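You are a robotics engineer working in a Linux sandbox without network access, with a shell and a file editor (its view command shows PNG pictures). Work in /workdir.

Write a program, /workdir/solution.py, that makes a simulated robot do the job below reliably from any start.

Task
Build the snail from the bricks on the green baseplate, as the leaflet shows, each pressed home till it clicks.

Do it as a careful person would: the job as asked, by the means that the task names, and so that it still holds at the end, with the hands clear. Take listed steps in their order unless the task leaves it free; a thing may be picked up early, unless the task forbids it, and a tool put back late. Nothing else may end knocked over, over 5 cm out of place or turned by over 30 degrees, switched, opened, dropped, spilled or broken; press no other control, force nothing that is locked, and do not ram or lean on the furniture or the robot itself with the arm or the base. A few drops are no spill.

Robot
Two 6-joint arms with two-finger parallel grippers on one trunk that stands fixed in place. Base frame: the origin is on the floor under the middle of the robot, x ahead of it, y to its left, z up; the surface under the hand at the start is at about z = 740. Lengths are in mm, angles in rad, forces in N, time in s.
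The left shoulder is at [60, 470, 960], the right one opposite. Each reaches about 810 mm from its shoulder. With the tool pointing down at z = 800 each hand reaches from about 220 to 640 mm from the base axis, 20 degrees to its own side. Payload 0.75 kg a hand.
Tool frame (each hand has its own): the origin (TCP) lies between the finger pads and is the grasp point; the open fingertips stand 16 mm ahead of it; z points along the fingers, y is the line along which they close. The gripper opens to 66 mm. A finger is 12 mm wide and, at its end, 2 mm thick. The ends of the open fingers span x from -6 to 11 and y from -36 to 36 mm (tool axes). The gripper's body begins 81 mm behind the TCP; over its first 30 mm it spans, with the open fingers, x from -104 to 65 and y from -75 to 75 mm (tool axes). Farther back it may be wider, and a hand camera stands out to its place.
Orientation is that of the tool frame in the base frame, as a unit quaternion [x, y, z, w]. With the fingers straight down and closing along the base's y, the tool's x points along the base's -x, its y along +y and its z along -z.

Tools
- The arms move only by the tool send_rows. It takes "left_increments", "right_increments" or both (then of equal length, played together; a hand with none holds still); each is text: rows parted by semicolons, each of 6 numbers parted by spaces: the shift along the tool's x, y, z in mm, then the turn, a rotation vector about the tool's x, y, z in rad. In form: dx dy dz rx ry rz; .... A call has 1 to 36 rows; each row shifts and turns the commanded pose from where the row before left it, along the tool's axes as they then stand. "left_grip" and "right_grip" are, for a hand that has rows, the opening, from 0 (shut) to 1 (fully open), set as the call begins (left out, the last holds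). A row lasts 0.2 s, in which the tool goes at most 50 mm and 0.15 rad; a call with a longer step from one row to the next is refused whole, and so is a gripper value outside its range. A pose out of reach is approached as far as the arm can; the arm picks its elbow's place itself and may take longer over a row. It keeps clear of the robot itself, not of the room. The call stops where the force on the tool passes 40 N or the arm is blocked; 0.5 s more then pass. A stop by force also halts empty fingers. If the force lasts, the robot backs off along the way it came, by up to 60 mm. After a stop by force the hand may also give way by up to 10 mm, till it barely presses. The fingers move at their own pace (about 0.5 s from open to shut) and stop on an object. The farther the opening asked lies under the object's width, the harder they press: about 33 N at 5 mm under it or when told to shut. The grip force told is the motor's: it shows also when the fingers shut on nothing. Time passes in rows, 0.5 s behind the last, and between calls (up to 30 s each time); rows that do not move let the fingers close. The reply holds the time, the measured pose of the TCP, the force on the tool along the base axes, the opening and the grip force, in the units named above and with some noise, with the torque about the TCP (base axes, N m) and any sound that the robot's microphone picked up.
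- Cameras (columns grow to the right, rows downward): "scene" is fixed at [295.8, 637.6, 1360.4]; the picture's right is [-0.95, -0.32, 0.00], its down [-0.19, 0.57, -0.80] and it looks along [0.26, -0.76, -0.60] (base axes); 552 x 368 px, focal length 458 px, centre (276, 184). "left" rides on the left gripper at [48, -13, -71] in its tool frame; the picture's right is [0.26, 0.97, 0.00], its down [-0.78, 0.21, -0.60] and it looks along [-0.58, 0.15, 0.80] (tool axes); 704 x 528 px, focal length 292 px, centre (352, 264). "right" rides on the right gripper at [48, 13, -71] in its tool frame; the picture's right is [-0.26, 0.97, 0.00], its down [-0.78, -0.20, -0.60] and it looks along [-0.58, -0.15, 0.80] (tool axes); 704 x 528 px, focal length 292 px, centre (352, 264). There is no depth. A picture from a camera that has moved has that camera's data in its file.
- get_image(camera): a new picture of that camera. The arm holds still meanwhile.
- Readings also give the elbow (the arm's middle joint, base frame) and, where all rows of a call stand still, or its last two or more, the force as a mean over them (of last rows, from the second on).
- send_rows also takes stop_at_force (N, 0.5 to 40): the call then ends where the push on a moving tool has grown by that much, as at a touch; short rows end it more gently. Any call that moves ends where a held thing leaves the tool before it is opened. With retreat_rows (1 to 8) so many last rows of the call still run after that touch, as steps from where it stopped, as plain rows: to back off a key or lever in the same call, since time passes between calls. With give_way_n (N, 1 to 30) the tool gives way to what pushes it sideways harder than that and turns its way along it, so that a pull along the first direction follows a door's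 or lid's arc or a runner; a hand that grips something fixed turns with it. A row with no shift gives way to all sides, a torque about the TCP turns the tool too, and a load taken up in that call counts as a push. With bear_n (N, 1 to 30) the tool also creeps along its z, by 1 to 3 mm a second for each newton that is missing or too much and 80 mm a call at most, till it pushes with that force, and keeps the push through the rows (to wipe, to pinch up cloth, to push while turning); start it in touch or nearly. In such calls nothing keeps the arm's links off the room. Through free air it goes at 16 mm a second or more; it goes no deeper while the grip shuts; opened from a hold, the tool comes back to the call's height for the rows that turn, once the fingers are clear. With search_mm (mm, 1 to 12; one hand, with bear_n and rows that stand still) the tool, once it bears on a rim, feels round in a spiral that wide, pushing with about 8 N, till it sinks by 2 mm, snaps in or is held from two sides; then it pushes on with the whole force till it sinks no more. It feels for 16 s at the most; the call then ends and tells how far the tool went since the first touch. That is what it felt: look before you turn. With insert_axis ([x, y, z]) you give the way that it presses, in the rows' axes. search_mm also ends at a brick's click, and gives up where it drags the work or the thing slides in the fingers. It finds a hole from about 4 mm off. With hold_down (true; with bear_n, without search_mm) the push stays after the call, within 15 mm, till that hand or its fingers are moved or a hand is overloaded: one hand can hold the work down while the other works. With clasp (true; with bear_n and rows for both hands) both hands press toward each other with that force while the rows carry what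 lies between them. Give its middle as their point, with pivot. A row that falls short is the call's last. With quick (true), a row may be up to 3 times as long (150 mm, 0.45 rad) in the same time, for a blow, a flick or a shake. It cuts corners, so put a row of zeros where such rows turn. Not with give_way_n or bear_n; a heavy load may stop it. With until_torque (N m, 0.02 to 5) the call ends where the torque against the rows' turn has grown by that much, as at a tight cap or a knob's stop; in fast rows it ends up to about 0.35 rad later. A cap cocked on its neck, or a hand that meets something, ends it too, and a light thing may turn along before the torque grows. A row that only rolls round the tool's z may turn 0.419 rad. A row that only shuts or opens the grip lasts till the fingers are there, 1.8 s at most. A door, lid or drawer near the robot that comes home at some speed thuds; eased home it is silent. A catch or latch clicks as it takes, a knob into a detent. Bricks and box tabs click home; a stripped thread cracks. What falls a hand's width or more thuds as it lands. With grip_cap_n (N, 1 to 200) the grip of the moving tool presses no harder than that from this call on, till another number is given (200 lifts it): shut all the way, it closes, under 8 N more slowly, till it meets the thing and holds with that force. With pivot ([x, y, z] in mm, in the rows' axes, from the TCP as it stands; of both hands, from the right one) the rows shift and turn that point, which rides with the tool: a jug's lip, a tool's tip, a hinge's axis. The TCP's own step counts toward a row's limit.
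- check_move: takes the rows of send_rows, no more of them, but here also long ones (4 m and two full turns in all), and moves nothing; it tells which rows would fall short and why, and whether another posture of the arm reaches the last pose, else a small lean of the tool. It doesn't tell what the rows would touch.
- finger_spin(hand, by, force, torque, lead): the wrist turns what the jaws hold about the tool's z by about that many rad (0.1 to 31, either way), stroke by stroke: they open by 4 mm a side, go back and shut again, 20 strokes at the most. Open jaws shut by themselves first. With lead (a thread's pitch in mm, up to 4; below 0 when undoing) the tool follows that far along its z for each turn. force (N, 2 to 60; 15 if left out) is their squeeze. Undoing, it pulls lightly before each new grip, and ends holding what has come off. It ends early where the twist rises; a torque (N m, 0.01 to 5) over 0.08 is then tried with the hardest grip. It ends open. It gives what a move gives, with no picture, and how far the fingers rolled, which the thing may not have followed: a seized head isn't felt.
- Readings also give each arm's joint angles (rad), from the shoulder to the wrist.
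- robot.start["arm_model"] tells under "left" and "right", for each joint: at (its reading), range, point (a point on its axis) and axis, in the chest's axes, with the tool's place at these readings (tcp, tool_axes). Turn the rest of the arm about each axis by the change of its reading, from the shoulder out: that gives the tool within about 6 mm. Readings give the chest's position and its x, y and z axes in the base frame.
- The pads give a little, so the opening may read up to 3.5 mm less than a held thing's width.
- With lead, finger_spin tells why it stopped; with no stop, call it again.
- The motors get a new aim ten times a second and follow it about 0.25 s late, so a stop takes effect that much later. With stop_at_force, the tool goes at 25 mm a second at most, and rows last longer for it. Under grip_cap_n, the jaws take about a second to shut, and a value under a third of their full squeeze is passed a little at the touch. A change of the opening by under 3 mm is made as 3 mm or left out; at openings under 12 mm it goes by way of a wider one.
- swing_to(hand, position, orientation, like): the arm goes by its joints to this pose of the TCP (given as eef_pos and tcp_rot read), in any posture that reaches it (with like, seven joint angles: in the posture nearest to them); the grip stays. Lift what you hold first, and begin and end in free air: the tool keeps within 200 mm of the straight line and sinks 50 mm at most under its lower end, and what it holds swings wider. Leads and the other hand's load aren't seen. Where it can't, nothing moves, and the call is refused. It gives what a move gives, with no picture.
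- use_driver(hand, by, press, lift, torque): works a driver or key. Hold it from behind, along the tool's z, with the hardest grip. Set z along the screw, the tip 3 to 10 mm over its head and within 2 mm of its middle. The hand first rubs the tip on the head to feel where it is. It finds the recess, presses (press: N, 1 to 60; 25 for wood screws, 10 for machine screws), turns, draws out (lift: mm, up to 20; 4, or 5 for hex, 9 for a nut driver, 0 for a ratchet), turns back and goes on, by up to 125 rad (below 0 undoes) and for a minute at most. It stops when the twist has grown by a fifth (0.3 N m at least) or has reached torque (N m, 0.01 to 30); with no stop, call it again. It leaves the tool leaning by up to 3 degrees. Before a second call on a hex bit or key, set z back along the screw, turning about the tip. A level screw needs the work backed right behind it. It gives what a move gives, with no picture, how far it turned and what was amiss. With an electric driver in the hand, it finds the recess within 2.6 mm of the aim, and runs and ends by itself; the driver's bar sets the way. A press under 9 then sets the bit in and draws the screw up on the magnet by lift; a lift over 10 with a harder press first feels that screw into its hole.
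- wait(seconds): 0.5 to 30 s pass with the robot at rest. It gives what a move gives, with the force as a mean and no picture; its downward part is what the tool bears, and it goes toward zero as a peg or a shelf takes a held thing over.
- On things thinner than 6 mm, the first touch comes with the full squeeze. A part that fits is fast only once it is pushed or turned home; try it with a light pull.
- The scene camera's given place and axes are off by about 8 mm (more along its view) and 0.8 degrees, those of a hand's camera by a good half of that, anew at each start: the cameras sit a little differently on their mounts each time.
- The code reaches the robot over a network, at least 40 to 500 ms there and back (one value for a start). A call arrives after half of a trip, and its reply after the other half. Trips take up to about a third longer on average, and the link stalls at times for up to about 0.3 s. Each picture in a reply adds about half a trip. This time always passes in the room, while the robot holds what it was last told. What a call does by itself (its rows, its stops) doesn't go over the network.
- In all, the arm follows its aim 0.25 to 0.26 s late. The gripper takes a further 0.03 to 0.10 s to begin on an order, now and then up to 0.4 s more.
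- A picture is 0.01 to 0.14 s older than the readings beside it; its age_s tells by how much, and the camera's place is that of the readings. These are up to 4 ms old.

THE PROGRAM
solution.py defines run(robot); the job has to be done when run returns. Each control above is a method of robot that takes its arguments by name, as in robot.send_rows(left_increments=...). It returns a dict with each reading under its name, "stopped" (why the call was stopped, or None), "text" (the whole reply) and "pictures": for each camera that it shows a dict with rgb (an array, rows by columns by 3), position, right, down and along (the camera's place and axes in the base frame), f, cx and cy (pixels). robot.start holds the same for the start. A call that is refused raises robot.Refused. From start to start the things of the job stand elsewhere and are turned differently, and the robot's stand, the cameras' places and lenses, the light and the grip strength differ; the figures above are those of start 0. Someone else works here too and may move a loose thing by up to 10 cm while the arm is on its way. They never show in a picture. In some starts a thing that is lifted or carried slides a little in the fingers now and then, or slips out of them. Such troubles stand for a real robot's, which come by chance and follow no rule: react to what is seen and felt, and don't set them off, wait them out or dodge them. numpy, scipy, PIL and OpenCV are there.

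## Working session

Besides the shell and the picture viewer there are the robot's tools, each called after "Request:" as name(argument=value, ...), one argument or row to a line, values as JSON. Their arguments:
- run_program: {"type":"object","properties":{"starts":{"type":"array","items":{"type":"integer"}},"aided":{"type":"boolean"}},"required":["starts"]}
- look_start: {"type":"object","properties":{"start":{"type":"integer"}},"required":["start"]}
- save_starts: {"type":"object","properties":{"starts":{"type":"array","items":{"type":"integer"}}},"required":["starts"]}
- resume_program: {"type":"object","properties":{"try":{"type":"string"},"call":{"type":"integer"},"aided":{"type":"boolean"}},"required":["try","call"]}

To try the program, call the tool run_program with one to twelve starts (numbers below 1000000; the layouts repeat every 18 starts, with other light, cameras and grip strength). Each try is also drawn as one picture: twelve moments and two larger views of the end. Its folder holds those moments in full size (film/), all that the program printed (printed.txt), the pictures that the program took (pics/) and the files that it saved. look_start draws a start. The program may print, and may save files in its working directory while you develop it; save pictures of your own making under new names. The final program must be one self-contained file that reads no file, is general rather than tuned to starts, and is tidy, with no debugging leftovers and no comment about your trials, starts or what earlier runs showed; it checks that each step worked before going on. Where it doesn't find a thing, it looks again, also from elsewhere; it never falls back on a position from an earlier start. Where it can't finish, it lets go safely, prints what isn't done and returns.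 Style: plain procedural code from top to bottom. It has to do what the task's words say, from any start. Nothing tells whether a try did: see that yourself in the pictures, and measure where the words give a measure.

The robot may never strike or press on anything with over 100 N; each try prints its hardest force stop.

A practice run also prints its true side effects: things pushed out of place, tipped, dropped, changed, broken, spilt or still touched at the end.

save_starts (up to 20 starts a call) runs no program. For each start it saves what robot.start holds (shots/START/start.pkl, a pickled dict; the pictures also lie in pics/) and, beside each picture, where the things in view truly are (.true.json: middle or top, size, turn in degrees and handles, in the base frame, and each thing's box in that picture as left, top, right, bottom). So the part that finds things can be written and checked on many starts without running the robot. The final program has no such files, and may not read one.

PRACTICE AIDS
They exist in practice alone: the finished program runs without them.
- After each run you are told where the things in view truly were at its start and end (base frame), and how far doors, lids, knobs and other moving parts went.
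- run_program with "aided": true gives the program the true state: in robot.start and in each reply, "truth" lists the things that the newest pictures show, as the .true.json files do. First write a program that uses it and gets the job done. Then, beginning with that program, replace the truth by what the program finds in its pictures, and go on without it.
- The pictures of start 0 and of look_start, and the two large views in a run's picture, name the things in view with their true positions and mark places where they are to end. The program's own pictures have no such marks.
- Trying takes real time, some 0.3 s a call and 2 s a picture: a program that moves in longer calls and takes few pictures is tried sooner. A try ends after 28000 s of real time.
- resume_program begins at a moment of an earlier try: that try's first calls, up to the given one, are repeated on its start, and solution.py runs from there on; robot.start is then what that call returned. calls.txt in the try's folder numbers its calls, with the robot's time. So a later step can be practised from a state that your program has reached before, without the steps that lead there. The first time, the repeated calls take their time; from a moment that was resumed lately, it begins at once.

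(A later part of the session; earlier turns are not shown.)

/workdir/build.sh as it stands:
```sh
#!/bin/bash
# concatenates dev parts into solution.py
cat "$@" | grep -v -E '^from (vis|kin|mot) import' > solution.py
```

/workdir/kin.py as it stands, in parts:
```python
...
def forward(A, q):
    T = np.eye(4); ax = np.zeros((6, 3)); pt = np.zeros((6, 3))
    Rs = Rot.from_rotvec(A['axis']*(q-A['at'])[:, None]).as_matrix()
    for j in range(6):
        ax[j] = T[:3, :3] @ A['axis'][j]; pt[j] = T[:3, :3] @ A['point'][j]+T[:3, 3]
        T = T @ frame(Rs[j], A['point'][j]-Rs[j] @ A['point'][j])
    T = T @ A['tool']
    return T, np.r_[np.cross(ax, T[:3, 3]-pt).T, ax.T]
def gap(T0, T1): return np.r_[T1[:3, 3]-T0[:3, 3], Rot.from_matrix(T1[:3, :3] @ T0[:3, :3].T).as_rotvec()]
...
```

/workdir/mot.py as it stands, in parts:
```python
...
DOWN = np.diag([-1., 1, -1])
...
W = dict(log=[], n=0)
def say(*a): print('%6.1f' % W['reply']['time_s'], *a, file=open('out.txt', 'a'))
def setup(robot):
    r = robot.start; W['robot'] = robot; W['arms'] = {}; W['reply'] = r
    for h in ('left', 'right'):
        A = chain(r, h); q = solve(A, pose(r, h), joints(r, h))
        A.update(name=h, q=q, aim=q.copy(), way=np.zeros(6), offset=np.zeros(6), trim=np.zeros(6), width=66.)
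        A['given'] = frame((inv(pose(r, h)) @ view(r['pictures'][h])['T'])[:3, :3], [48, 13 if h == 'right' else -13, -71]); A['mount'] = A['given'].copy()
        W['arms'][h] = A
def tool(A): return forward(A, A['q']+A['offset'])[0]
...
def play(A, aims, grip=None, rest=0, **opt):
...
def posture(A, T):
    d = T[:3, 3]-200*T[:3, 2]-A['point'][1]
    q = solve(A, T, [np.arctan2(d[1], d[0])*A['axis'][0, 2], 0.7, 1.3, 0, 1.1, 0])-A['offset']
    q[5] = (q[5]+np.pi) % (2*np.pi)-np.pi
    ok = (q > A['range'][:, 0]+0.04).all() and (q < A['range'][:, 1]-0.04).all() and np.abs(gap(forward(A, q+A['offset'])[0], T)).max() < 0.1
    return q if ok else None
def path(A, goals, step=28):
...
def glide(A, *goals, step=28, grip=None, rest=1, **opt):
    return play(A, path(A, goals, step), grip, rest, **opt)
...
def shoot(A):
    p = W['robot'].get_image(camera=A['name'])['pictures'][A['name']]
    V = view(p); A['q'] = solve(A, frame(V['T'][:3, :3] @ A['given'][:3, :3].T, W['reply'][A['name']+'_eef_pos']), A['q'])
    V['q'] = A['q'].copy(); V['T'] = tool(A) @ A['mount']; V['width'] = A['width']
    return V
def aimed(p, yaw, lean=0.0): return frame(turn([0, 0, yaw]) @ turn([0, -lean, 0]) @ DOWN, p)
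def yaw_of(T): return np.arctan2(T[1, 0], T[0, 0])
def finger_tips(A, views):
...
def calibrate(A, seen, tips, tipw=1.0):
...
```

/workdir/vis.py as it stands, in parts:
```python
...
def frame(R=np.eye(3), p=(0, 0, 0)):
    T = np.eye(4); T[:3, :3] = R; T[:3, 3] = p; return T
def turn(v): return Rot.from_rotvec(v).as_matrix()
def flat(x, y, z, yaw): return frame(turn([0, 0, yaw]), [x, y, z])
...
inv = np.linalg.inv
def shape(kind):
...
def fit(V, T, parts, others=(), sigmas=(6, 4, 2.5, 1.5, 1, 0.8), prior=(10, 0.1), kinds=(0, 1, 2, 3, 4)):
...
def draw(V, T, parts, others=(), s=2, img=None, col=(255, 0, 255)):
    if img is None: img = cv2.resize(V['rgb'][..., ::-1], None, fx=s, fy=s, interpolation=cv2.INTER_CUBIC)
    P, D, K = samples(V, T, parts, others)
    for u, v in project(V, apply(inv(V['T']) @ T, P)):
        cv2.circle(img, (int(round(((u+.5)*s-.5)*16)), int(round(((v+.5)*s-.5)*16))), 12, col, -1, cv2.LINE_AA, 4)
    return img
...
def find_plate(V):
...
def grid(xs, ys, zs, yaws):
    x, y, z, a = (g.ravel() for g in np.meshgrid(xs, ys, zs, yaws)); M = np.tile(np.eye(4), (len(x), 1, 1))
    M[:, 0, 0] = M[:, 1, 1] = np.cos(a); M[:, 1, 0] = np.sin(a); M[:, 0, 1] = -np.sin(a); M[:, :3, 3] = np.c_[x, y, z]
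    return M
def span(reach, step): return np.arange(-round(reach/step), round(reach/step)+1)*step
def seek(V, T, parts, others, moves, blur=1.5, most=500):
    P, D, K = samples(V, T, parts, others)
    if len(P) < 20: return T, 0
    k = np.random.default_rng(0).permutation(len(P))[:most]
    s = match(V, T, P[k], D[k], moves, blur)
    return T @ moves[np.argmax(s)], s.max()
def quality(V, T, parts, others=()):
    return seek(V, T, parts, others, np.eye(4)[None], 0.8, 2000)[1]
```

```bash
cd /workdir; cat > e9.py <<'E'
import pickle
I4 = np.eye(4)
STIFF = np.array([np.inf, 220e3, 315e3, np.inf, np.inf, np.inf])
def snap(name, V, items):
    img = None
    for T, parts, others in items: img = draw(V, T, parts, others, img=img)
    cv2.imwrite('d_%03d_%s.jpg' % (W['n'], name), img); W['n'] += 1
def show(T): return np.r_[T[:3, 3], Rot.from_matrix(T[:3, :3]).as_euler('xyz', degrees=True)]
def see_plate(V, T, parts, others=()):
    T, _ = seek(V, T, parts, others, grid(span(8, 1), span(8, 1), [0], span(.03, .015)))
    return fit(V, T, parts, others, sigmas=(2.5, 1.5, 1, 0.8), prior=(3, .02))
def run(robot):
    np.set_printoptions(precision=2, suppress=True, linewidth=200)
    setup(robot); A = W['arms']['right']; truth = robot.start['truth']
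    glide(W['arms']['left'], aimed([300, 400, 950], 0))
    parts = [(shape('base'), I4)]; seen = []; views = []
    def look():
        V = shoot(A); views.append(V); T = find_plate(V)
        if T is None: say('no plate'); return
        T, d = fit(V, T, parts, sigmas=(2.5, 1.5, 1, .8), prior=(50, .3))
        if seen and np.cos(yaw_of(T)-yaw_of(seen[0][0]['T'] @ seen[0][1])) < 0: T = T @ flat(0, 0, 0, np.pi)
        if not seen and np.sin(yaw_of(T)) < 0: T = T @ flat(0, 0, 0, np.pi)
        seen.append((V, inv(V['T']) @ T, (d['J'].T*d['conf']) @ d['J']))
    for y in (-470, -380, -290):
        glide(A, aimed([450, y, 920], np.pi/2-0.26, -0.15)); look()
    tips = finger_tips(A, views)
    P = seen[-1][0]['T'] @ seen[-1][1]
    for yaw in (-0.8, 0.6, 1.6, 2.8):
        glide(A, aimed([P[0, 3]-10*np.cos(yaw), P[1, 3]-10*np.sin(yaw), 850], yaw)); look()
    calibrate(A, seen, tips, 0.01)
    P = calibrate(A, seen, tips)
    say('CALIBRATED'); log = []
    def rel(tag, show_=True):
        nonlocal P, H
        V = shoot(A); Bh = V['T'] @ inv(A['mount']) @ H
        P, d = see_plate(V, P, parts, [(S, Bh)])
        Bh, e = fit(V, Bh, [(S, I4)], sigmas=(5, 4, 2.5, 1.5, 1, .8), prior=(3, .05)); H = inv(tool(A)) @ Bh
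        if show_: say(tag, 'rel', show(inv(P @ L) @ Bh), 'plate', show(P)[[0, 1, 2, 5]], 'hand', show(inv(frame(DOWN)) @ H)[:3], '%.2f %.2f' % (quality(V, P, parts, [(S, Bh)]), quality(V, Bh, [(S, I4)])))
        return show(inv(P @ L) @ Bh)
    def result(tag):
        nonlocal P
        V = shoot(A); P, d = see_plate(V, P, parts, [(S, P @ L)])
        Bh, e = fit(V, P @ L, [(S, I4)], sigmas=(5, 4, 2.5, 1.5, 1, .8), prior=(3, .05)); say(tag, show(inv(P @ L) @ Bh), show(P)[[0, 1, 2, 5]])
    def lean_on(aim0, drop, F):
        J = forward(A, A['q'])[1]; d = -J[2]*F/STIFF; d[1] -= drop/J[2, 1]
        return play(A, [(A['aim']+aim0+d)/2, aim0+d], rest=2)
    jobs = [('red two-by-three brick', '2x3', (501, -395), -40, 0), ('yellow two-by-two brick', '2x2', (354, -172), 0, 0), ('yellow two-by-four brick', '2x4', (610, -422), 48, 0), ('blue two-by-two building plate', 'plate', (347, -388), 0, 1)]
    trim = np.zeros(6)
    for name, kind, near, x, layer in jobs:
        t = min([t for t in truth if t['name'] == name], key=lambda t: np.hypot(*(np.array(t['centre'][:2])-near)))
        S = shape(kind); B = flat(*t['centre'][:2], 740, np.radians(t['yaw']))
        yaw = min([yaw_of(B)+k*np.pi for k in range(-2, 3)], key=lambda y: abs(y-0.7)); B = flat(*B[:3, 3], yaw)
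        up = tool(A); up[2, 3] = max(up[2, 3], 850)
        glide(A, up, aimed(B[:3, 3]+[0, 0, 110], yaw), aimed(B[:3, 3]+[0, 0, 60], yaw), grip=66)
        V = shoot(A); B, s = seek(V, B, [(S, I4)], (), grid(span(12, 1), span(12, 1), [0, 2], span(.08, .04)))
        B, d = fit(V, B, [(S, I4)], sigmas=(2.5, 1.5, 1, .8), prior=(5, .01)); say('BRICK', kind, show(B), t['centre'], t['yaw'], s)
        G_ = aimed(B[:3, 3]+[0, 0, 25 if kind != 'plate' else 19], yaw_of(B))
        glide(A, G_, step=8, grip=52); say('at grasp', gap(tool(A), G_))
        before = inv(tool(A)) @ B
        play(A, [], grip=0, rest=4); say('width', A['width'], W['reply']['right_grasp_force'], gap(tool(A), G_))
        L = flat(x, 0, 6.4+19.2*layer, 0); H = before.copy(); H[1, 3] = 0
        goal = lambda dz: P @ flat(0, 0, dz, 0) @ L @ inv(H)
        trimmed = lambda T: frame(turn(trim[3:]) @ T[:3, :3], T[:3, 3]+trim[:3])
        up = tool(A); up[2, 3] += 100
        glide(A, up, goal(80), goal(30)); rel('high')
        for attempt in range(6):
            glide(A, goal(16)); rel('hover0', False); errs = []
            for k in range(10):
                aims = path(A, [trimmed(goal(20))]) if k else []
                q = A['q']; A['q'] = posture(A, trimmed(goal(20))) if k else q
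                aims += path(A, [trimmed(goal(7))], 4); A['q'] = q
                play(A, aims, rest=1)
                now, J = forward(A, A['q']+A['offset']); e = gap(now, goal(4.1)); drop = -e[2]
                e = e+J[:, 1]/J[2, 1]*drop; e[2] = 2.9-drop
                errs.append('%.1f,%.1f,%.1f|%.1f' % (*e[:3], np.degrees(e[5])))
                good = np.hypot(*e[:2]) < 0.5 and drop > 0.8
                trim += e*(0.7 if np.hypot(*e[:2]) > 1.2 else 0.3)
                if good: break
            say('hover', errs, trim)
            aim0 = A['aim'].copy()
            lean_on(aim0, drop, 3); say('    F 3', show(inv(P @ L) @ tool(A) @ H), W['reply']['right_wrist_force'])
            e = rel('  touch')
            if e[2] < 4.0:
                for F in (7, 11, 15):
                    lean_on(aim0, drop+3.5-min(e[2], 3.5), F); e = show(inv(P @ L) @ tool(A) @ H); say('    F', F, e, W['reply']['right_wrist_force'])
                e = rel('  pressed')
                lean_on(aim0, drop+3.5-min(e[2], 3.5), -8); say('    unloaded', show(inv(P @ L) @ tool(A) @ H), W['reply']['right_wrist_force'])
                break
            lean_on(aim0, drop, -20); say('    lifted', show(inv(P @ L) @ tool(A) @ H))
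        play(A, [], grip=40, rest=3); say('open', A['width'])
        top = lambda dz: P @ L @ frame(DOWN, [0, 0, S['h']+4.1+16+dz])
        up = tool(A); up[2, 3] += 40; glide(A, up, step=12); result('result')
        glide(A, top(16), grip=14, rest=2); glide(A, trimmed(top(4)), step=4); say('width', A['width'])
        aim0 = A['aim'].copy(); drop = (tool(A)-top(1))[2, 3]
        for F in (5, 10, 15, 20, 24, 28, 32, 36):
            ok = lean_on(aim0, drop, F); say('    top F', F, show(inv(top(0) @ frame(DOWN)) @ tool(A) @ frame(DOWN)), W['reply']['right_wrist_force'])
            if not ok or 'click' in W['reply']['text']: break
        if ok: lean_on(aim0, drop, 10); lean_on(aim0, drop, -20)
        up = tool(A); up[2, 3] += 30; glide(A, up, step=12, grip=66); result('final')
        parts.append((S, L))
E
./build.sh vis.py kin.py mot.py e9.py
```

```text
(no output)
```

Request:
run_program(
  starts=[1],
  aided=true,
)

```text
start 1: the program ran to its end; ended at 438 s after 221 calls; force stops 1, the hardest at 48 N; side effects: none; picture: runs/020_start1/film.png
truly, at the start (base frame, mm): green base plate middle [467.0, -149.0, 745.0], turned 89.0 degrees; yellow two-by-two sloped brick middle [342.0, -320.0, 752.0], turned -16.0 degrees; yellow two-by-four brick middle [430.0, 50.0, 752.0], turned -180.0 degrees; yellow two-by-four brick middle [610.0, -422.0, 752.0], turned 105.0 degrees; red two-by-three brick middle [513.0, 121.0, 752.0], turned -82.0 degrees; red two-by-three brick middle [501.0, -395.0, 752.0], turned 80.0 degrees; yellow two-by-two brick middle [354.0, -172.0, 752.0], turned -29.0 degrees; red two-by-two brick middle [372.0, 129.0, 752.0], turned -12.0 degrees; white two-by-two brick middle [481.0, -472.0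, 752.0], turned -92.0 degrees; blue two-by-two brick middle [371.0, -91.0, 752.0], turned -164.0 degrees; yellow two-by-three brick middle [575.0, -312.0, 752.0], turned 86.0 degrees; red two-by-two sloped brick middle [501.0, 6.0, 752.0], turned 18.0 degrees; blue two-by-two brick middle [388.0, 197.0, 752.0], turned 80.0 degrees; blue two-by-two sloped brick middle [565.0, -191.0, 752.0], turned 34.0 degrees; blue two-by-two building plate middle [347.0, -388.0, 745.0], turned -43.0 degrees; yellow two-by-two building plate middle [564.0, -22.0, 745.0], turned -89.0 degrees
truly, at the end (base frame, mm): green base plate middle [465.0, -170.0, 745.0], turned 89.0 degrees; yellow two-by-two sloped brick middle [342.0, -320.0, 752.0], turned -16.0 degrees; yellow two-by-four brick middle [430.0, 50.0, 752.0], turned -180.0 degrees; yellow two-by-four brick middle [466.0, -121.0, 762.0], turned 89.0 degrees; red two-by-three brick middle [513.0, 121.0, 752.0], turned -82.0 degrees; red two-by-three brick middle [464.0, -210.0, 758.0], turned 89.0 degrees; yellow two-by-two brick middle [465.0, -170.0, 758.0], turned 89.0 degrees; red two-by-two brick middle [372.0, 129.0, 752.0], turned -12.0 degrees; white two-by-two brick middle [481.0, -472.0, 752.0], turned -92.0 degrees; blue two-by-two brick middle [371.0, -91.0, 752.0], turned -164.0 degrees; yellow two-by-three brick middle [575.0, -312.0, 752.0], turned 86.0 degrees; red two-by-two sloped brick middle [501.0, 6.0, 752.0], turned 18.0 degrees; blue two-by-two brick middle [388.0, 197.0, 752.0], turned 80.0 degrees; blue two-by-two sloped brick middle [565.0, -191.0, 752.0], turned 34.0 degrees; blue two-by-two building plate middle [465.0, -170.0, 771.0], turned 89.0 degrees; yellow two-by-two building plate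 middle [564.0, -22.0, 745.0], turned -89.0 degrees
```

```bash
cd /workdir; cut -c1-220 $(ls -d runs/* | tail -1)/out.txt | tail -n +3
```

```text
  35.7 CALIBRATED
  41.9 BRICK 2x3 [ 508.09 -392.93  742.64   -0.16   -0.16   79.7 ] [501.0, -395.0, 752.0] 80.0 0.826338
  45.2 at grasp [-1.64 -2.04 -0.24 -0.01  0.01 -0.  ]
  47.2 width 30.8 22.9 [-2.24 -1.55 -0.35 -0.01  0.01  0.  ]
  51.4 high rel [-0.63 -0.32 28.8   0.04  0.32  0.2 ] plate [ 473.15 -146.39  742.2    89.36] hand [ -2.77   0.4  -24.79] 0.78 0.80
  56.7 hover ['0.4,-0.3,-0.3|-0.1'] [ 0.12 -0.08 -0.1  -0.   -0.   -0.  ]
  58.5     F 3 [ 1.18 -0.83  4.2   0.03 -0.16  0.08] [-5.4, -5.0, 6.2]
  58.5   touch rel [ 1.05 -1.4   4.37  0.14 -0.14  0.15] plate [ 473.07 -146.45  741.94   89.35] hand [ -2.69   0.39 -24.84] 0.79 0.75
  61.3     lifted [ 4.82 -7.08  9.45 -0.61 -0.7   0.24]
  83.7 hover ['-0.2,-0.5,-0.6|0.0', '1.5,2.6,1.3|0.3', '1.4,-0.1,1.3|-0.1', '-0.5,0.6,-2.1|0.4', '-0.5,-1.6,-1.4|-0.3', '-0.8,1.1,0.3|0.2', '0.5,-1.0,-0.7|-0.3', '-0.6,-0.0,-0.1|0.2', '0.1,0.0,0.1|-0.3'] [ 0.94  1.01 -0.
  85.8     F 3 [ 0.21  0.16  3.48 -0.05 -0.18  0.26] [2.6, 0.9, 6.0]
  85.8   touch rel [-0.08  0.14  3.55  0.12 -0.24  0.14] plate [ 473.06 -145.73  741.94   89.61] hand [ -2.75   0.45 -24.77] 0.79 0.77
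  88.5     F 7 [-0.16  0.14  3.35  0.14 -0.3   0.13] [3.2, 0.8, 11.4]
  90.4     F 11 [-0.16  0.04  3.25  0.14 -0.3   0.13] [0.3, -0.8, 14.2]
  92.2     F 15 [-0.24  0.17  3.15  0.22 -0.37  0.13] [3.9, 1.0, 17.0]
  92.2   pressed rel [-0.09  0.17  3.04  0.13 -0.38  0.11] plate [ 473.08 -145.9   742.09   89.61] hand [ -2.76   0.46 -24.72] 0.79 0.77
  95.2     unloaded [ 0.78 -0.13  4.45  0.38 -0.58  0.05] [-4.2, -3.4, -1.1]
  97.1 open 40.7
  99.1 result [ 0.12  0.2   2.56  0.09 -0.65  0.1 ] [ 473.39 -144.9   741.53   89.55]
 104.1 width 13.7
 106.0     top F 5 [ 0.63  1.01  0.66 -0.08 -0.1   0.7 ] [-3.8, -3.4, 8.5]
 107.9     top F 10 [ 0.65  1.04  0.55 -0.24  0.21  0.54] [-2.9, -3.3, 14.8]
 109.7     top F 15 [ 0.65  1.04  0.55 -0.24  0.21  0.54] [-1.3, -0.6, 19.3]
 111.6    >> ['heard: click']
 111.6     top F 20 [ 0.45  1.74 -1.77 -0.08  0.22  0.54] [4.6, 1.3, 24.6]
 117.3 final [-0.03  0.31  0.16  0.31 -0.17  0.1 ] [ 472.82 -145.66  740.72   89.54]
 124.7 BRICK 2x2 [ 360.52 -169.16  741.71   -0.09   -0.05  -28.5 ] [354.0, -172.0, 752.0] -29.0 0.8096498
 127.8 at grasp [ 0.17 -2.06 -2.29 -0.01  0.01  0.  ]
 129.9 width 30.8 23.5 [-1.92 -3.05 -2.39 -0.01  0.01 -0.  ]
 136.6 high rel [ 0.74  0.47 29.13  0.22 -0.22 -0.42] plate [ 473.54 -145.17  742.51   89.53] hand [ -0.1    0.29 -26.65] 0.78 0.76
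 162.3 hover ['0.2,-1.2,0.1|0.0', '1.0,-0.6,2.3|0.1', '0.9,0.3,-0.3|0.1', '-1.3,1.2,-1.3|-0.4', '1.1,-1.8,0.5|0.4', '-1.2,1.2,-0.6|-0.5', '1.9,-1.4,1.5|0.2', '-0.1,0.8,-0.1|0.2', '0.1,0.7,0.1|-0.1', '0.1,2.5,0.8|0.4'] [ 
 164.2     F 3 [-2.62 -0.57  3.33 -0.14  0.23 -0.38] [-5.5, -4.4, 5.7]
 164.2   touch rel [ 1.72 -0.41  4.56  0.68  1.76 -0.01] plate [ 473.01 -150.84  742.18   89.37] hand [ -0.01   0.23 -26.67] 0.80 0.71
 167.0     lifted [ 6.39 -5.6  11.05 -0.03  1.01 -0.02]
 187.3 hover ['-0.5,-3.4,-3.0|-0.4', '-0.4,1.2,1.3|0.0', '0.5,-0.4,-1.1|0.1', '1.7,2.2,1.1|-0.1', '0.5,1.2,1.5|-0.1', '-0.7,-0.2,-0.5|0.2', '-0.1,-2.4,0.9|0.3', '-0.1,0.0,-0.7|-0.2'] [ 2.79  0.71  1.8   0.01 -0.    0.  ]
 189.2     F 3 [-0.37 -0.12  4.48  0.1  -0.28  0.16] [-4.5, -3.5, 3.4]
 189.2   touch rel [ 1.53 -0.27  4.64  0.13  0.52  0.01] plate [ 472.53 -153.05  742.37   89.39] hand [ -0.44   0.29 -26.37] 0.79 0.72
 192.2     lifted [ 5.85 -5.1  11.54 -0.45 -0.15 -0.06]
 217.2 hover ['-0.4,-2.2,-4.4|-0.1', '-0.3,-0.7,-0.3|-0.1', '-1.1,1.2,0.9|-0.4', '0.1,0.6,0.2|0.8', '-0.5,0.2,-0.6|0.0', '-0.9,1.1,0.7|0.3', '1.9,-1.6,0.3|-0.4', '-0.4,1.5,0.6|0.4', '1.1,-1.5,-1.3|-0.3', '0.9,2.2,0.6|0.0
 219.0     F 3 [-1.34 -0.04  4.87 -0.01 -0.09 -0.03] [-3.1, -2.8, 7.0]
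 219.0   touch rel [ 1.26 -0.5   4.73  0.11  0.05 -0.08] plate [ 472.1  -155.46  742.14   89.37] hand [ -0.38   0.41 -26.37] 0.79 0.72
 221.9     lifted [ 5.16 -5.24 10.82 -0.48 -0.58 -0.06]
 226.4 hover ['-0.1,-0.3,-3.0|0.0'] [ 3.32  1.22 -1.16  0.01 -0.01 -0.  ]
 228.3     F 3 [ 0.13  0.33  3.15  0.1   0.45 -0.05] [-1.9, -1.5, 3.9]
 228.3   touch rel [ 0.3   0.06  3.46  0.14  1.76 -0.19] plate [ 471.05 -158.21  742.09   89.33] hand [  0.23   0.22 -26.86] 0.79 0.69
 231.3     F 7 [ 0.27 -0.1   2.95  0.22  1.81 -0.13] [-0.2, -1.7, 8.7]
 233.3     F 11 [ 0.18 -0.31  2.45  0.22  1.81 -0.13] [-1.6, -1.0, 12.1]
 235.1    >> ['heard: click']
 235.1     F 15 [-0.69 -0.11 -0.38  0.21  1.98 -0.05] [3.5, 2.1, 15.3]
 235.1   pressed rel [ 0.23  0.09 -0.11  0.1  -0.48 -0.14] plate [ 471.26 -158.36  742.26   89.29] hand [  1.     0.25 -26.4 ] 0.80 0.68
 238.0     unloaded [ 1.83 -0.72  0.91  0.04 -0.69 -0.07] [-3.2, -2.5, -0.8]
 239.9 open 40.7
 242.0 result [-0.58  0.04  0.77 -0.62  0.63 -0.58] [ 471.95 -156.85  741.66   89.32]
 246.9 width 13.7
 248.8     top F 5 [ 0.84 -1.88 -2.1  -0.04 -0.35 -0.27] [0.6, 1.4, 6.6]
 250.7     top F 10 [ 0.75 -1.98 -2.09 -0.2  -0.36 -0.27] [-0.7, -0.4, 11.1]
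 252.6     top F 15 [ 0.75 -2.07 -2.1  -0.12 -0.28 -0.27] [-4.5, -2.9, 15.3]
 254.4     top F 20 [ 0.65 -2.07 -2.1  -0.2  -0.2  -0.26] [0.8, 1.7, 23.7]
 256.3     top F 24 [ 0.65 -2.17 -2.   -0.2  -0.2  -0.26] [2.1, 2.3, 26.6]
 258.2     top F 28 [ 0.55 -2.27 -2.1  -0.2  -0.2  -0.26] [3.5, 4.1, 33.7]
 260.1     top F 32 [ 0.55 -2.27 -2.   -0.2  -0.2  -0.26] [-1.3, -0.7, 33.0]
 262.1     top F 36 [ 0.45 -2.27 -2.   -0.2  -0.2  -0.26] [3.0, 2.5, 38.6]
 267.7 final [-0.49  0.59  0.78  1.35  0.26 -0.14] [ 472.27 -157.07  741.81   89.31]
 273.0 BRICK 2x4 [ 617.09 -420.08  742.63   -0.07   -0.08  105.1 ] [610.0, -422.0, 752.0] 105.0 0.8066855
 276.2 at grasp [ 1.54 -1.82 -2.85 -0.    0.    0.01]
 278.3 width 30.8 22.9 [-0.16 -2.41 -2.5  -0.01  0.01  0.01]
 283.7 high rel [-1.5   0.81 31.63 -0.06  0.93 -0.32] plate [ 472.17 -156.97  742.7    89.32] hand [ -2.42   0.46 -27.34] 0.82 0.79
 309.7 hover ['-1.7,-0.4,-2.1|0.1', '-0.5,0.8,2.9|0.1', '1.2,2.3,1.9|0.1', '1.2,-3.1,-1.4|-0.3', '-2.5,0.1,-1.8|0.1', '-0.5,0.2,0.7|-0.2', '0.6,-0.5,0.2|0.3', '-0.5,0.9,0.8|-0.3', '-0.6,1.3,0.2|0.1', '0.4,-1.3,0.0|-0.4']
 311.6     F 3 [ 1.78  0.87  3.94 -0.04 -0.17  0.43] [1.1, -0.1, 8.9]
 311.6   touch rel [ 5.16  0.05  4.36 -0.16  0.3   0.53] plate [ 471.19 -160.8   742.11   89.13] hand [ -2.51   0.42 -27.36] 0.78 0.78
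 314.5     lifted [ 8.54 -3.59 10.94 -0.76 -0.24  0.56]
 321.0 hover ['0.2,1.4,-0.7|-0.1', '-0.0,0.4,-1.4|0.8'] [ 1.77  2.01 -2.93  0.01 -0.01  0.  ]
 322.8     F 3 [-0.45 -0.35  4.75 -0.19 -0.27 -0.83] [-0.5, -1.0, 9.5]
 322.8   touch rel [ 0.99 -0.48  4.42 -0.38  0.17 -0.75] plate [ 470.41 -164.87  742.45   89.34] hand [ -2.42   0.48 -27.37] 0.78 0.74
 325.7     lifted [ 4.11 -3.78  7.58 -0.89 -0.28 -0.7 ]
 334.5 hover ['-0.1,-0.5,0.2|-0.2', '0.2,-0.1,2.2|0.5', '-0.3,-0.1,-1.2|-0.0'] [ 1.72  1.79 -2.59  0.01 -0.01  0.  ]
 336.3     F 3 [ 0.18 -0.62  4.08  0.04 -0.13  0.  ] [-0.4, 0.0, 10.9]
 336.3   touch rel [ 1.65 -0.48  3.88 -0.03 -0.1  -0.  ] plate [ 469.72 -168.17  742.18   89.42] hand [ -1.97   0.35 -27.7 ] 0.77 0.77
 339.4     F 7 [ 1.61 -0.57  3.58  0.03 -0.25  0.14] [3.4, 3.3, 16.7]
 341.2     F 11 [ 1.61 -0.57  3.68  0.03 -0.25  0.14] [-1.3, 0.0, 15.2]
 343.1     F 15 [ 1.51 -0.57  3.08  0.03 -0.25  0.14] [2.4, 2.6, 19.2]
 343.1   pressed rel [ 1.29 -0.38  4.25  0.1   0.28 -0.13] plate [ 469.82 -168.35  742.27   89.42] hand [ -2.37   0.52 -26.46] 0.78 0.75
 346.0     unloaded [ 1.52 -0.27  3.84  0.31  0.42 -0.1 ] [-1.6, -3.0, -0.5]
 347.9 open 40.7
 349.9 result [ 1.15 -0.54  4.56  0.33  0.91 -0.25] [ 469.49 -168.02  741.63   89.38]
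 354.8 width 13.7
 356.7     top F 5 [ 2.22 -2.38  2.13 -0.52 -0.25 -0.28] [-0.7, -1.2, 11.9]
 358.6     top F 10 [ 2.12 -2.5   2.14 -0.35 -0.41 -0.28] [0.8, 1.2, 19.1]
 360.4     top F 15 [ 2.12 -2.6   2.13 -0.35 -0.41 -0.28] [-5.9, -4.7, 19.4]
 362.2     top F 20 [ 2.02 -2.5   2.23 -0.43 -0.33 -0.28] [-1.8, -2.1, 24.7]
 364.1     top F 24 [ 2.02 -2.5   2.23 -0.43 -0.33 -0.28] [-2.0, -0.8, 29.9]
 366.0     top F 28 [ 1.91 -2.62  2.25 -0.35 -0.57 -0.28] [-2.7, -1.9, 33.8]
 367.9     top F 32 [ 1.81 -2.62  2.25 -0.35 -0.57 -0.28] [1.5, 2.5, 38.5]
 369.4    >> ['stopped in row 2 (right hand): the force on the tool passed its limit at 48 N (the readings are from after the stop); the commanded pose is now the measured one']
 369.4     top F 36 [ 2.31 -2.62  2.05 -0.26 -0.64 -0.28] [1.1, 1.7, 3.2]
 371.2 final [ 1.48 -0.42  4.19  0.28  0.34  0.08] [ 469.33 -168.01  741.66   89.41]
 378.3 BRICK plate [ 355.32 -385.84  742.92   -0.08   -0.14  -42.62] [347.0, -388.0, 745.0] -43.0 0.8080469
 381.7 at grasp [-0.82 -1.29 -2.86 -0.01  0.01 -0.  ]
 383.7 width 24.3 22.7 [-2.5  -1.33 -3.27 -0.01  0.02 -0.01]
 390.3 high rel [-2.32  1.6  29.67  0.5  -0.4  -1.15] plate [ 470.22 -167.7   743.5    89.32] hand [ -0.59  -0.02 -22.04] 0.72 0.77
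 405.0 hover ['-2.7,-2.9,-2.3|-0.5', '0.8,0.3,1.9|0.4', '-0.2,1.0,0.5|-0.3', '1.0,-0.1,0.6|0.3', '-0.2,0.1,0.4|-0.1'] [ 0.24  0.18 -3.11 -0.    0.   -0.  ]
 406.9     F 3 [-0.52 -0.31  2.82 -0.22  0.17  0.3 ] [-1.1, -1.6, 6.4]
 406.9   touch rel [-0.04  0.24  3.28 -0.54 -1.76  0.17] plate [ 470.31 -168.1   742.27   89.43] hand [ -0.23  -0.01 -21.67] 0.64 0.77
 410.0     F 7 [-0.67  0.72  1.25 -0.31 -1.68  0.1 ] [1.4, 0.0, 9.6]
 411.9     F 11 [-0.77  0.61  1.15 -0.31 -1.68  0.1 ] [0.7, -1.0, 14.6]
 413.7     F 15 [-0.7   0.95  0.54 -0.23 -1.6   0.1 ] [3.6, 2.5, 17.6]
 413.7   pressed rel [-0.24  0.24  2.14  0.13 -5.79 -0.37] plate [ 469.57 -167.98  742.5    89.42] hand [  0.32   0.11 -19.84] 0.64 0.78
 416.6     unloaded [ 0.77 -0.77  4.13  0.35 -5.83 -0.39] [-2.6, -2.3, -1.5]
 418.4 open 40.3
 420.6 result [-0.89  0.29  2.67 -0.04 -3.4  -0.11] [ 470.72 -167.55  741.43   89.36]
 425.5 width 14.4
 427.4     top F 5 [ 0.86 -0.93  0.67 -0.09 -0.34 -0.47] [-1.1, 1.0, 6.1]
 429.3     top F 10 [ 1.67 -1.01 -1.64  0.07 -0.33 -0.47] [-4.8, -0.8, 9.7]
 431.1    >> ['heard: click']
 431.1     top F 15 [ 1.78 -0.99 -1.75  0.07 -0.17 -0.47] [0.4, 1.1, 15.7]
 436.9 final [-0.18  0.26  0.04  1.04  0.17  0.08] [ 470.54 -167.78  741.76   89.4 ]
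```

```bash
cd /workdir; cat e6.py; for r in 017 018 019; do echo $r; cut -c1-260 runs/${r}_start2/out.txt | head -14; done
```

```text
import pickle
def run(robot):
    np.set_printoptions(precision=1, suppress=True, linewidth=250)
    setup(robot); A = W['arms']['right']; log = []
    T = aimed([470, -150, 830], np.pi/2)
    glide(A, T); q1 = posture(A, T)
    az = np.arctan2(320, 410); rad = np.array([np.cos(az), np.sin(az), 0]); tan = np.array([-np.sin(az), np.cos(az), 0]); B = np.array([rad, tan, [0, 0, 1]])
    E = np.eye(6)/1000; us = []
    def step(d):
        A['aim'] = A['aim']+d; C = forward(A, A['aim'])[0]
        r = robot.swing_to(hand='right', position=C[:3, 3].tolist(), orientation=Rot.from_matrix(C[:3, :3]).as_quat().tolist()); W['reply'] = r
        us.append((A['aim']-joints(r, 'right'))*1000)
        return B @ (np.array(W['reply']['right_eef_pos'])-T[:3, 3])
    for name, d, n in (('still', 0*E[4], 6), ('pitch+', E[4], 24), ('pitch-', -E[4], 24), ('roll+', E[3], 18), ('elbow+', E[2], 20), ('w+', E[0]/2, 16)):
        P = np.array([step(d) for k in range(n)])
        say(name, us[-1]); say(P[:, 0]); say(P[:, 1]); say(P[:, 2])
    say(W['reply']['text'][-300:])
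017
  25.1 fast first [-0.5  0.2] -0.5 u [ 4.1  9.1 10.6 -6.4 -7.   4.2] n 14 dz 2.6 -> 4.7 e [ 0.7 -0.7] [0.6 0.1]
  43.8 fast first [-0.7  0.4] -0.4 u [ -0.9   4.   19.8  -7.7 -17.3   7.1] n 14 dz 2.0 -> 2.8 e [ 1.3 -0.4] [-0.5  0.3]
  47.0 fast first [-0.6 -0.1] -0.1 u [ -3.5   4.2  18.4  -3.5 -15.6   4.3] n 0 dz -3.1 -> 4.4 e [ 0.1 -0.1] [-0.   0.6]
  65.7 fast first [-0.2  0.7] 0.8 u [  3.3   3.   17.3  -1.1 -15.    7. ] n 14 dz 2.6 -> 2.6 e [ 0.9 -0.2] [ 0.6 -0.2]
  83.3 slow first [-0.1 -0.9] 1.4 u [  1.8   3.7  13.9  -5.6 -10.8   3. ] n 13 dz 2.2 -> 2.5 e [0.1 0.1] [0.1 0.2]
  92.8 slow first [ 0.2 -0.8] -0.5 u [-3.1 10.2  8.5 -0.3 -8.2  6.6] n 5 dz 1.0 -> 4.6 e [ 0.1 -0. ] [0.1 0.3]
 110.4 slow first [-0.5 -2. ] 1.3 u [ -1.1   1.   19.2  -3.3 -15.2  -2.2] n 13 dz 3.3 -> 3.2 e [ 0.2 -0. ] [-0.1  0.1]
 124.9 slow first [-0.5  1. ] 0.3 u [ -0.5   3.9  17.4  -5.6 -14.6   3.8] n 10 dz 1.6 -> 2.1 e [0.2 0. ] [-0.4 -0.1]
 143.7 fast2 first [-1.1 -1.8] -3.9 u [ -1.1 -20.2  14.1  -2.4 -12.7   3.1] n 14 dz -5.6 -> -5.7 e [ 0.2 -0.3] [ 0.2 -0.2]
 158.8 fast2 first [0.9 0.5] 1.3 u [ -0.9   5.7  10.6   0.5 -11.7   7. ] n 11 dz 2.5 -> 2.5 e [ 0.2 -0.1] [-0.   0.1]
 165.6 fast2 first [ 0.4 -0.7] 1.4 u [-2.9  6.5  8.6 -0.  -6.6 -0.5] n 3 dz 0.2 -> 1.4 e [-0.2 -0.2] [-0.1  0.8]
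 171.1 fast2 first [ 0.2 -0.7] 1.1 u [ -3.8   3.9  14.6   2.6 -13.7   1.9] n 2 dz 0.1 -> 0.5 e [-0.  -0.1] [ 0.1 -0. ]
 177.5 fast first [ 0.8 -1.1] 1.1 u [ -5.5   5.9  11.    5.4 -12.  -13.6] n 2 dz -0.8 -> 2.4 e [ 0.1 -0.2] [-0.8  0.9]
 186.0 fast first [0.7 1.1] 1.7 u [-3.7  6.3  8.   3.9 -8.1 -0.8] n 5 dz 1.4 -> 1.8 e [0.2 0. ] [-0.4  0.4]
018
  20.6 pitch+ {'give_way_n': 30}
  20.6 [ 1.7  1.7  1.7  1.7  1.8  1.8  1.6  0.2  0.3  0.3  0.4  0.4  0.4  0.2  0.1 -0.1 -0.2 -1.8 -1.8 -1.6]
  20.6 [ 0.3  0.3  0.3  0.3  0.1  0.1  0.1  0.1  0.   0.  -0.  -0.  -0.  -0.  -0.1 -0.3 -0.3 -0.  -0.   0. ]
  20.6 [ 0.1  0.1  0.  -0.1 -0.1 -0.2 -0.3 -0.5 -0.5 -0.5 -0.5 -0.5 -0.6 -0.7 -0.9 -1.  -1.2 -1.3 -1.3 -1.3]
  35.5 roll+ {'give_way_n': 30}
  35.5 [-1.8 -1.8 -1.8 -1.8 -2.  -2.  -1.9 -1.9 -1.9 -1.9 -1.4 -1.6 -1.7 -1.9 -2.  -2.2 -2.3 -2.4]
  35.5 [-0.  -0.  -0.  -0.   0.5  0.8  0.8  0.8  0.8  0.8  2.2  2.2  2.2  2.1  2.1  2.9  2.8  2.8]
  35.5 [-1.3 -1.4 -1.5 -1.5 -1.5 -1.6 -1.6 -1.6 -1.6 -1.6 -1.7 -1.9 -2.2 -2.2 -2.4 -2.6 -2.6 -2.6]
  48.9 w+ {'give_way_n': 30}
  48.9 [-2.3 -2.3 -2.3 -2.3 -2.2 -2.3 -2.3 -2.4 -2.6 -2.7 -2.7 -2.8 -2.6 -2.8 -2.9 -2.9]
  48.9 [2.7 2.8 2.8 2.8 2.9 2.9 2.9 3.  3.7 3.7 3.8 4.7 5.1 5.2 5.3 5.3]
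  48.9 [-2.5 -2.5 -2.5 -2.5 -2.5 -2.6 -2.6 -2.6 -2.7 -2.8 -2.9 -3.1 -3.8 -4.  -4.1 -4.2]
  65.4 pitch+ {'stop_at_force': 30}
  65.4 [-3.2 -3.2 -3.4 -4.9 -4.9 -4.9 -4.9 -5.  -5.1 -5.6 -5.6 -5.6 -5.6 -5.6 -5.7 -7.3 -7.3 -7.4 -7.5 -7.5]
019
   8.8 still [-1.  -9.   0.3  0.3 -4.1 -4.3]
   8.8 [ 0.8  0.6  0.2  0.1  0.  -0.2]
   8.8 [0.4 0.3 0.1 0.  0.  0.1]
   8.8 [-6.5 -6.9 -7.2 -7.4 -7.7 -7.9]
  28.9 pitch+ [  0.  -12.   -6.7   0.3   0.9  -2.3]
  28.9 [-0.2 -0.4 -1.  -1.1 -1.3 -1.5 -1.6 -2.7 -2.7 -2.6 -2.7 -2.7 -2.9 -2.9 -4.1 -4.5 -4.6 -4.6 -4.6 -4.6 -4.7 -4.9 -6.3 -6.3]
  28.9 [ 0.   0.  -0.1 -0.1 -0.2 -0.5 -0.5 -0.3 -0.3 -0.4 -0.3 -0.4 -0.4 -0.3 -1.1 -0.9 -1.  -1.  -1.  -1.  -1.  -1.  -0.8 -0.8]
  28.9 [ -8.1  -8.3  -9.3  -9.5  -9.7 -10.1 -10.3 -10.4 -10.4 -10.5 -10.6 -10.7 -10.8 -10.9 -11.  -11.  -11.  -11.1 -11.1 -11.2 -11.3 -11.4 -11.5 -11.4]
  48.9 pitch- [  0.  -16.   -3.7   1.3  -6.1  -2.3]
  48.9 [-6.2 -6.4 -6.2 -6.2 -6.2 -6.1 -4.6 -4.6 -4.7 -4.9 -4.9 -4.8 -4.8 -4.6 -3.8 -3.8 -3.8 -3.8 -3.7 -3.5 -3.5 -2.8 -2.8 -2.8]
  48.9 [-0.8 -0.9 -0.8 -0.9 -1.  -1.  -1.1 -1.1 -1.  -1.  -1.  -1.2 -1.1 -1.1 -1.2 -1.2 -1.2 -1.2 -1.3 -1.3 -1.4 -1.1 -1.1 -1.2]
  48.9 [-11.4 -11.4 -11.4 -11.4 -11.4 -11.4 -11.5 -11.6 -11.8 -11.9 -12.  -12.2 -12.2 -12.1 -12.1 -12.1 -12.2 -12.3 -12.3 -12.3 -12.2 -12.  -12.1 -12.2]
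  63.7 roll+ [  0.  -17.   -5.7   4.3  -0.1   1.7]
  63.7 [-2.7 -2.7 -2.6 -2.5 -2.5 -1.9 -1.9 -1.9 -1.9 -1.9 -1.9 -2.1 -2.5 -2.5 -2.2 -2.2 -2.2 -2.2]
```

```bash
cd /workdir; cat > e10.py <<'E'
I4 = np.eye(4)
def show(T): return np.r_[T[:3, 3], Rot.from_matrix(T[:3, :3]).as_euler('xyz', degrees=True)]
def run(robot):
    np.set_printoptions(precision=1, suppress=True, linewidth=200)
    setup(robot); A = W['arms']['right']; truth = robot.start['truth']
    glide(W['arms']['left'], aimed([300, 400, 950], 0))
    t = truth[0]; P = flat(*t['centre'][:2], 740, np.radians(t['yaw']-180))
    T = P @ aimed([-48, 0, 6.4+16], 0, 0.4); say(posture(A, T))
    up = lambda T, z: frame(p=[0, 0, z]) @ T
    glide(A, up(T, 100), up(T, 20), grip=62); glide(A, up(T, -5), step=4); say(gap(tool(A), T), W['reply']['right_wrist_force'])
    Q = flat(440, -170, 740, np.radians(45)); T1 = Q @ aimed([-48, 0, 6.4+16], 0, 0.4)
    glide(A, up(T1, -5), step=10); say(gap(tool(A), T1), W['reply']['right_wrist_force'])
    glide(A, up(T1, 20), step=5); glide(A, up(T1, 120)); shoot(A)
E
./build.sh vis.py kin.py mot.py e10.py
```

```text
(no output)
```

Request:
run_program(
  starts=[9],
  aided=true,
)

```text
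start 9: the program crashed; ended at 4 s after 1 calls; force stops 0; side effects: none; picture: runs/021_start9/film.png
truly, at the start (base frame, mm): green base plate middle [547.0, -5.0, 745.0], turned 174.0 degrees; yellow two-by-two sloped brick middle [516.0, -487.0, 752.0], turned 162.0 degrees; yellow two-by-four brick middle [357.0, -118.0, 752.0], turned 44.0 degrees; yellow two-by-four brick middle [338.0, -420.0, 752.0], turned 99.0 degrees; red two-by-three brick middle [480.0, -104.0, 752.0], turned -49.0 degrees; red two-by-three brick middle [446.0, -289.0, 752.0], turned 175.0 degrees; yellow two-by-two brick middle [617.0, 98.0, 752.0], turned 167.0 degrees; red two-by-two brick middle [361.0, 81.0, 752.0], turned 54.0 degrees; white two-by-two brick middle [546.0, -191.0, 752.0], turned 83.0 degrees; blue two-by-two brick middle [451.0, 159.0, 752.0], turned -48.0 degrees; yellow two-by-three brick middle [487.0, -216.0, 752.0], turned -13.0 degrees; red two-by-two sloped brick middle [482.0, 94.0, 752.0], turned -81.0 degrees; blue two-by-two brick middle [336.0, -22.0, 752.0], turned 68.0 degrees; blue two-by-two sloped brick middle [615.0, -244.0, 752.0], turned -5.0 degrees; blue two-by-two building plate middle [463.0, -352.0, 745.0], turned 12.0 degrees; yellow two-by-two building plate middle [337.0, -245.0, 745.0], turned 126.0 degrees
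truly, at the end (base frame, mm): green base plate middle [547.0, -5.0, 745.0], turned 174.0 degrees; yellow two-by-two sloped brick middle [516.0, -487.0, 752.0], turned 162.0 degrees; yellow two-by-four brick middle [357.0, -118.0, 752.0], turned 44.0 degrees; yellow two-by-four brick middle [338.0, -420.0, 752.0], turned 99.0 degrees; red two-by-three brick middle [480.0, -104.0, 752.0], turned -49.0 degrees; red two-by-three brick middle [446.0, -289.0, 752.0], turned 175.0 degrees; yellow two-by-two brick middle [617.0, 98.0, 752.0], turned 167.0 degrees; red two-by-two brick middle [361.0, 81.0, 752.0], turned 54.0 degrees; white two-by-two brick middle [546.0, -191.0, 752.0], turned 83.0 degrees; blue two-by-two brick middle [451.0, 159.0, 752.0], turned -48.0 degrees; yellow two-by-three brick middle [487.0, -216.0, 752.0], turned -13.0 degrees; red two-by-two sloped brick middle [482.0, 94.0, 752.0], turned -81.0 degrees; blue two-by-two brick middle [336.0, -22.0, 752.0], turned 68.0 degrees; blue two-by-two sloped brick middle [615.0, -244.0, 752.0], turned -5.0 degrees; blue two-by-two building plate middle [463.0, -352.0, 745.0], turned 12.0 degrees; yellow two-by-two building plate middle [337.0, -245.0, 745.0], turned 126.0 degrees
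Traceback (most recent call last):
  File "solution.py", line 360, in run
    glide(A, up(T, 100), up(T, 20), grip=62); glide(A, up(T, -5), step=4); say(gap(tool(A), T), W['reply']['right_wrist_force'])
    ~~~~~^^^^^^^^^^^^^^^^^^^^^^^^^^^^^^^^^^^
  File "solution.py", line 303, in glide
    return play(A, path(A, goals, step), grip, rest, **opt)
                   ~~~~^^^^^^^^^^^^^^^^
  File "solution.py", line 292, in path
    p0, p1 = forward(A, q0)[0][:3, 3], forward(A, q1)[0][:3, 3]
                                       ~~~~~~~^^^^^^^
  File "solution.py", line 234, in forward
    Rs = Rot.from_rotvec(A['axis']*(q-A['at'])[:, None]).as_matrix()
                                    ~^~~~~~~~
TypeError: unsupported operand type(s) for -: 'NoneType' and 'float'
```

```bash
cd /workdir; cut -c1-220 $(ls -d runs/* | tail -1)/out.txt
```

```text
   3.4 None
```

```bash
cd /workdir; sed -i 's/aimed(\[-48, 0, 6.4+16\], 0, 0.4)/aimed([-48, 0, 6.4], np.pi\/2, 0.55) @ frame(p=[0, 0, -18])/g' e10.py; ./build.sh vis.py kin.py mot.py e10.py
```

```text
(no output)
```

Request:
run_program(
  starts=[9],
  aided=true,
)

```text
start 9: the program ran to its end; ended at 22 s after 7 calls; force stops 0; side effects: none; picture: runs/022_start9/film.png
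truly, at the start (base frame, mm): green base plate middle [547.0, -5.0, 745.0], turned 174.0 degrees; yellow two-by-two sloped brick middle [516.0, -487.0, 752.0], turned 162.0 degrees; yellow two-by-four brick middle [357.0, -118.0, 752.0], turned 44.0 degrees; yellow two-by-four brick middle [338.0, -420.0, 752.0], turned 99.0 degrees; red two-by-three brick middle [480.0, -104.0, 752.0], turned -49.0 degrees; red two-by-three brick middle [446.0, -289.0, 752.0], turned 175.0 degrees; yellow two-by-two brick middle [617.0, 98.0, 752.0], turned 167.0 degrees; red two-by-two brick middle [361.0, 81.0, 752.0], turned 54.0 degrees; white two-by-two brick middle [546.0, -191.0, 752.0], turned 83.0 degrees; blue two-by-two brick middle [451.0, 159.0, 752.0], turned -48.0 degrees; yellow two-by-three brick middle [487.0, -216.0, 752.0], turned -13.0 degrees; red two-by-two sloped brick middle [482.0, 94.0, 752.0], turned -81.0 degrees; blue two-by-two brick middle [336.0, -22.0, 752.0], turned 68.0 degrees; blue two-by-two sloped brick middle [615.0, -244.0, 752.0], turned -5.0 degrees; blue two-by-two building plate middle [463.0, -352.0, 745.0], turned 12.0 degrees; yellow two-by-two building plate middle [337.0, -245.0, 745.0], turned 126.0 degrees
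truly, at the end (base frame, mm): green base plate middle [453.0, -173.0, 745.0], turned -146.0 degrees; yellow two-by-two sloped brick middle [516.0, -487.0, 752.0], turned 162.0 degrees; yellow two-by-four brick middle [328.0, -140.0, 752.0], turned 12.0 degrees; yellow two-by-four brick middle [338.0, -420.0, 752.0], turned 99.0 degrees; red two-by-three brick middle [490.0, -225.0, 752.0], turned 34.0 degrees; red two-by-three brick middle [446.0, -289.0, 752.0], turned 175.0 degrees; yellow two-by-two brick middle [617.0, 98.0, 752.0], turned 167.0 degrees; red two-by-two brick middle [361.0, 81.0, 752.0], turned 54.0 degrees; white two-by-two brick middle [547.0, -193.0, 752.0], turned 87.0 degrees; blue two-by-two brick middle [451.0, 159.0, 752.0], turned -48.0 degrees; yellow two-by-three brick middle [502.0, -255.0, 752.0], turned 34.0 degrees; red two-by-two sloped brick middle [482.0, 94.0, 752.0], turned -81.0 degrees; blue two-by-two brick middle [336.0, -22.0, 752.0], turned 68.0 degrees; blue two-by-two sloped brick middle [615.0, -244.0, 752.0], turned -5.0 degrees; blue two-by-two building plate middle [463.0, -352.0, 745.0], turned 12.0 degrees; yellow two-by-two building plate middle [337.0, -245.0, 745.0], turned 126.0 degrees
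```

```bash
cd /workdir; cut -c1-220 $(ls -d runs/* | tail -1)/out.txt
```

```text
   3.4 [ 0.7  1.   1.   0.5  0.8 -1.1]
  11.8 [-1.1 -2.2 -0.2 -0.   0.  -0. ] [-5.5, -6.1, 5.8]
  17.6 [-1.6 -6.2 -4.3 -0.   0.   0. ] [5.3, 5.2, 3.8]
```

```bash
cd /workdir; cat e4.py; python - <<'E'
import pickle,cv2,numpy as np
ims=[]
for s in (0,2,3,4,5,6,8,9,10):
    st,log=pickle.load(open(f'runs/007_start{s}/log.pkl','rb'))
    if s==0: print([(h,r[h+'_eef_pos']) for h,r,p in log])
    ims.append(cv2.resize(log[2][2]['rgb'][...,::-1],None,fx=.85,fy=.85,interpolation=cv2.INTER_AREA))
cv2.imwrite('v/m.jpg',np.vstack([np.hstack(ims[i:i+3]) for i in (0,3,6)]))
E
```

```text
import pickle
def run(robot):
    np.set_printoptions(precision=2, suppress=True, linewidth=200)
    setup(robot); log = []
    L, R = W['arms']['left'], W['arms']['right']
    glide(L, aimed([330, 400, 960], -np.pi/2+0.3))
    for A, ys, yaw in ((R, (-470, -380, -290, -200, -110), np.pi/2-0.26), (L, (400, 310, 220, 130), -np.pi/2+0.26)):
        for y in ys:
            glide(A, aimed([450, y, 920], yaw, -0.15))
            p = robot.get_image(camera=A['name'])['pictures'][A['name']]; log.append((A['name'], W['reply'], p))
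        glide(A, aimed([330, 400*np.sign(y), 960], yaw))
    pickle.dump((robot.start, log), open('log.pkl', 'wb'))
[('right', [449.5, -469.6, 918.1]), ('right', [448.7, -379.8, 919.0]), ('right', [447.4, -289.1, 919.3]), ('right', [448.5, -200.4, 919.0]), ('right', [449.3, -110.4, 919.5]), ('left', [447.4, 399.3, 918.8]), ('left', [447.5, 309.0, 919.3]), ('left', [447.6, 219.7, 920.6]), ('left', [448.6, 129.6, 920.2])]
```

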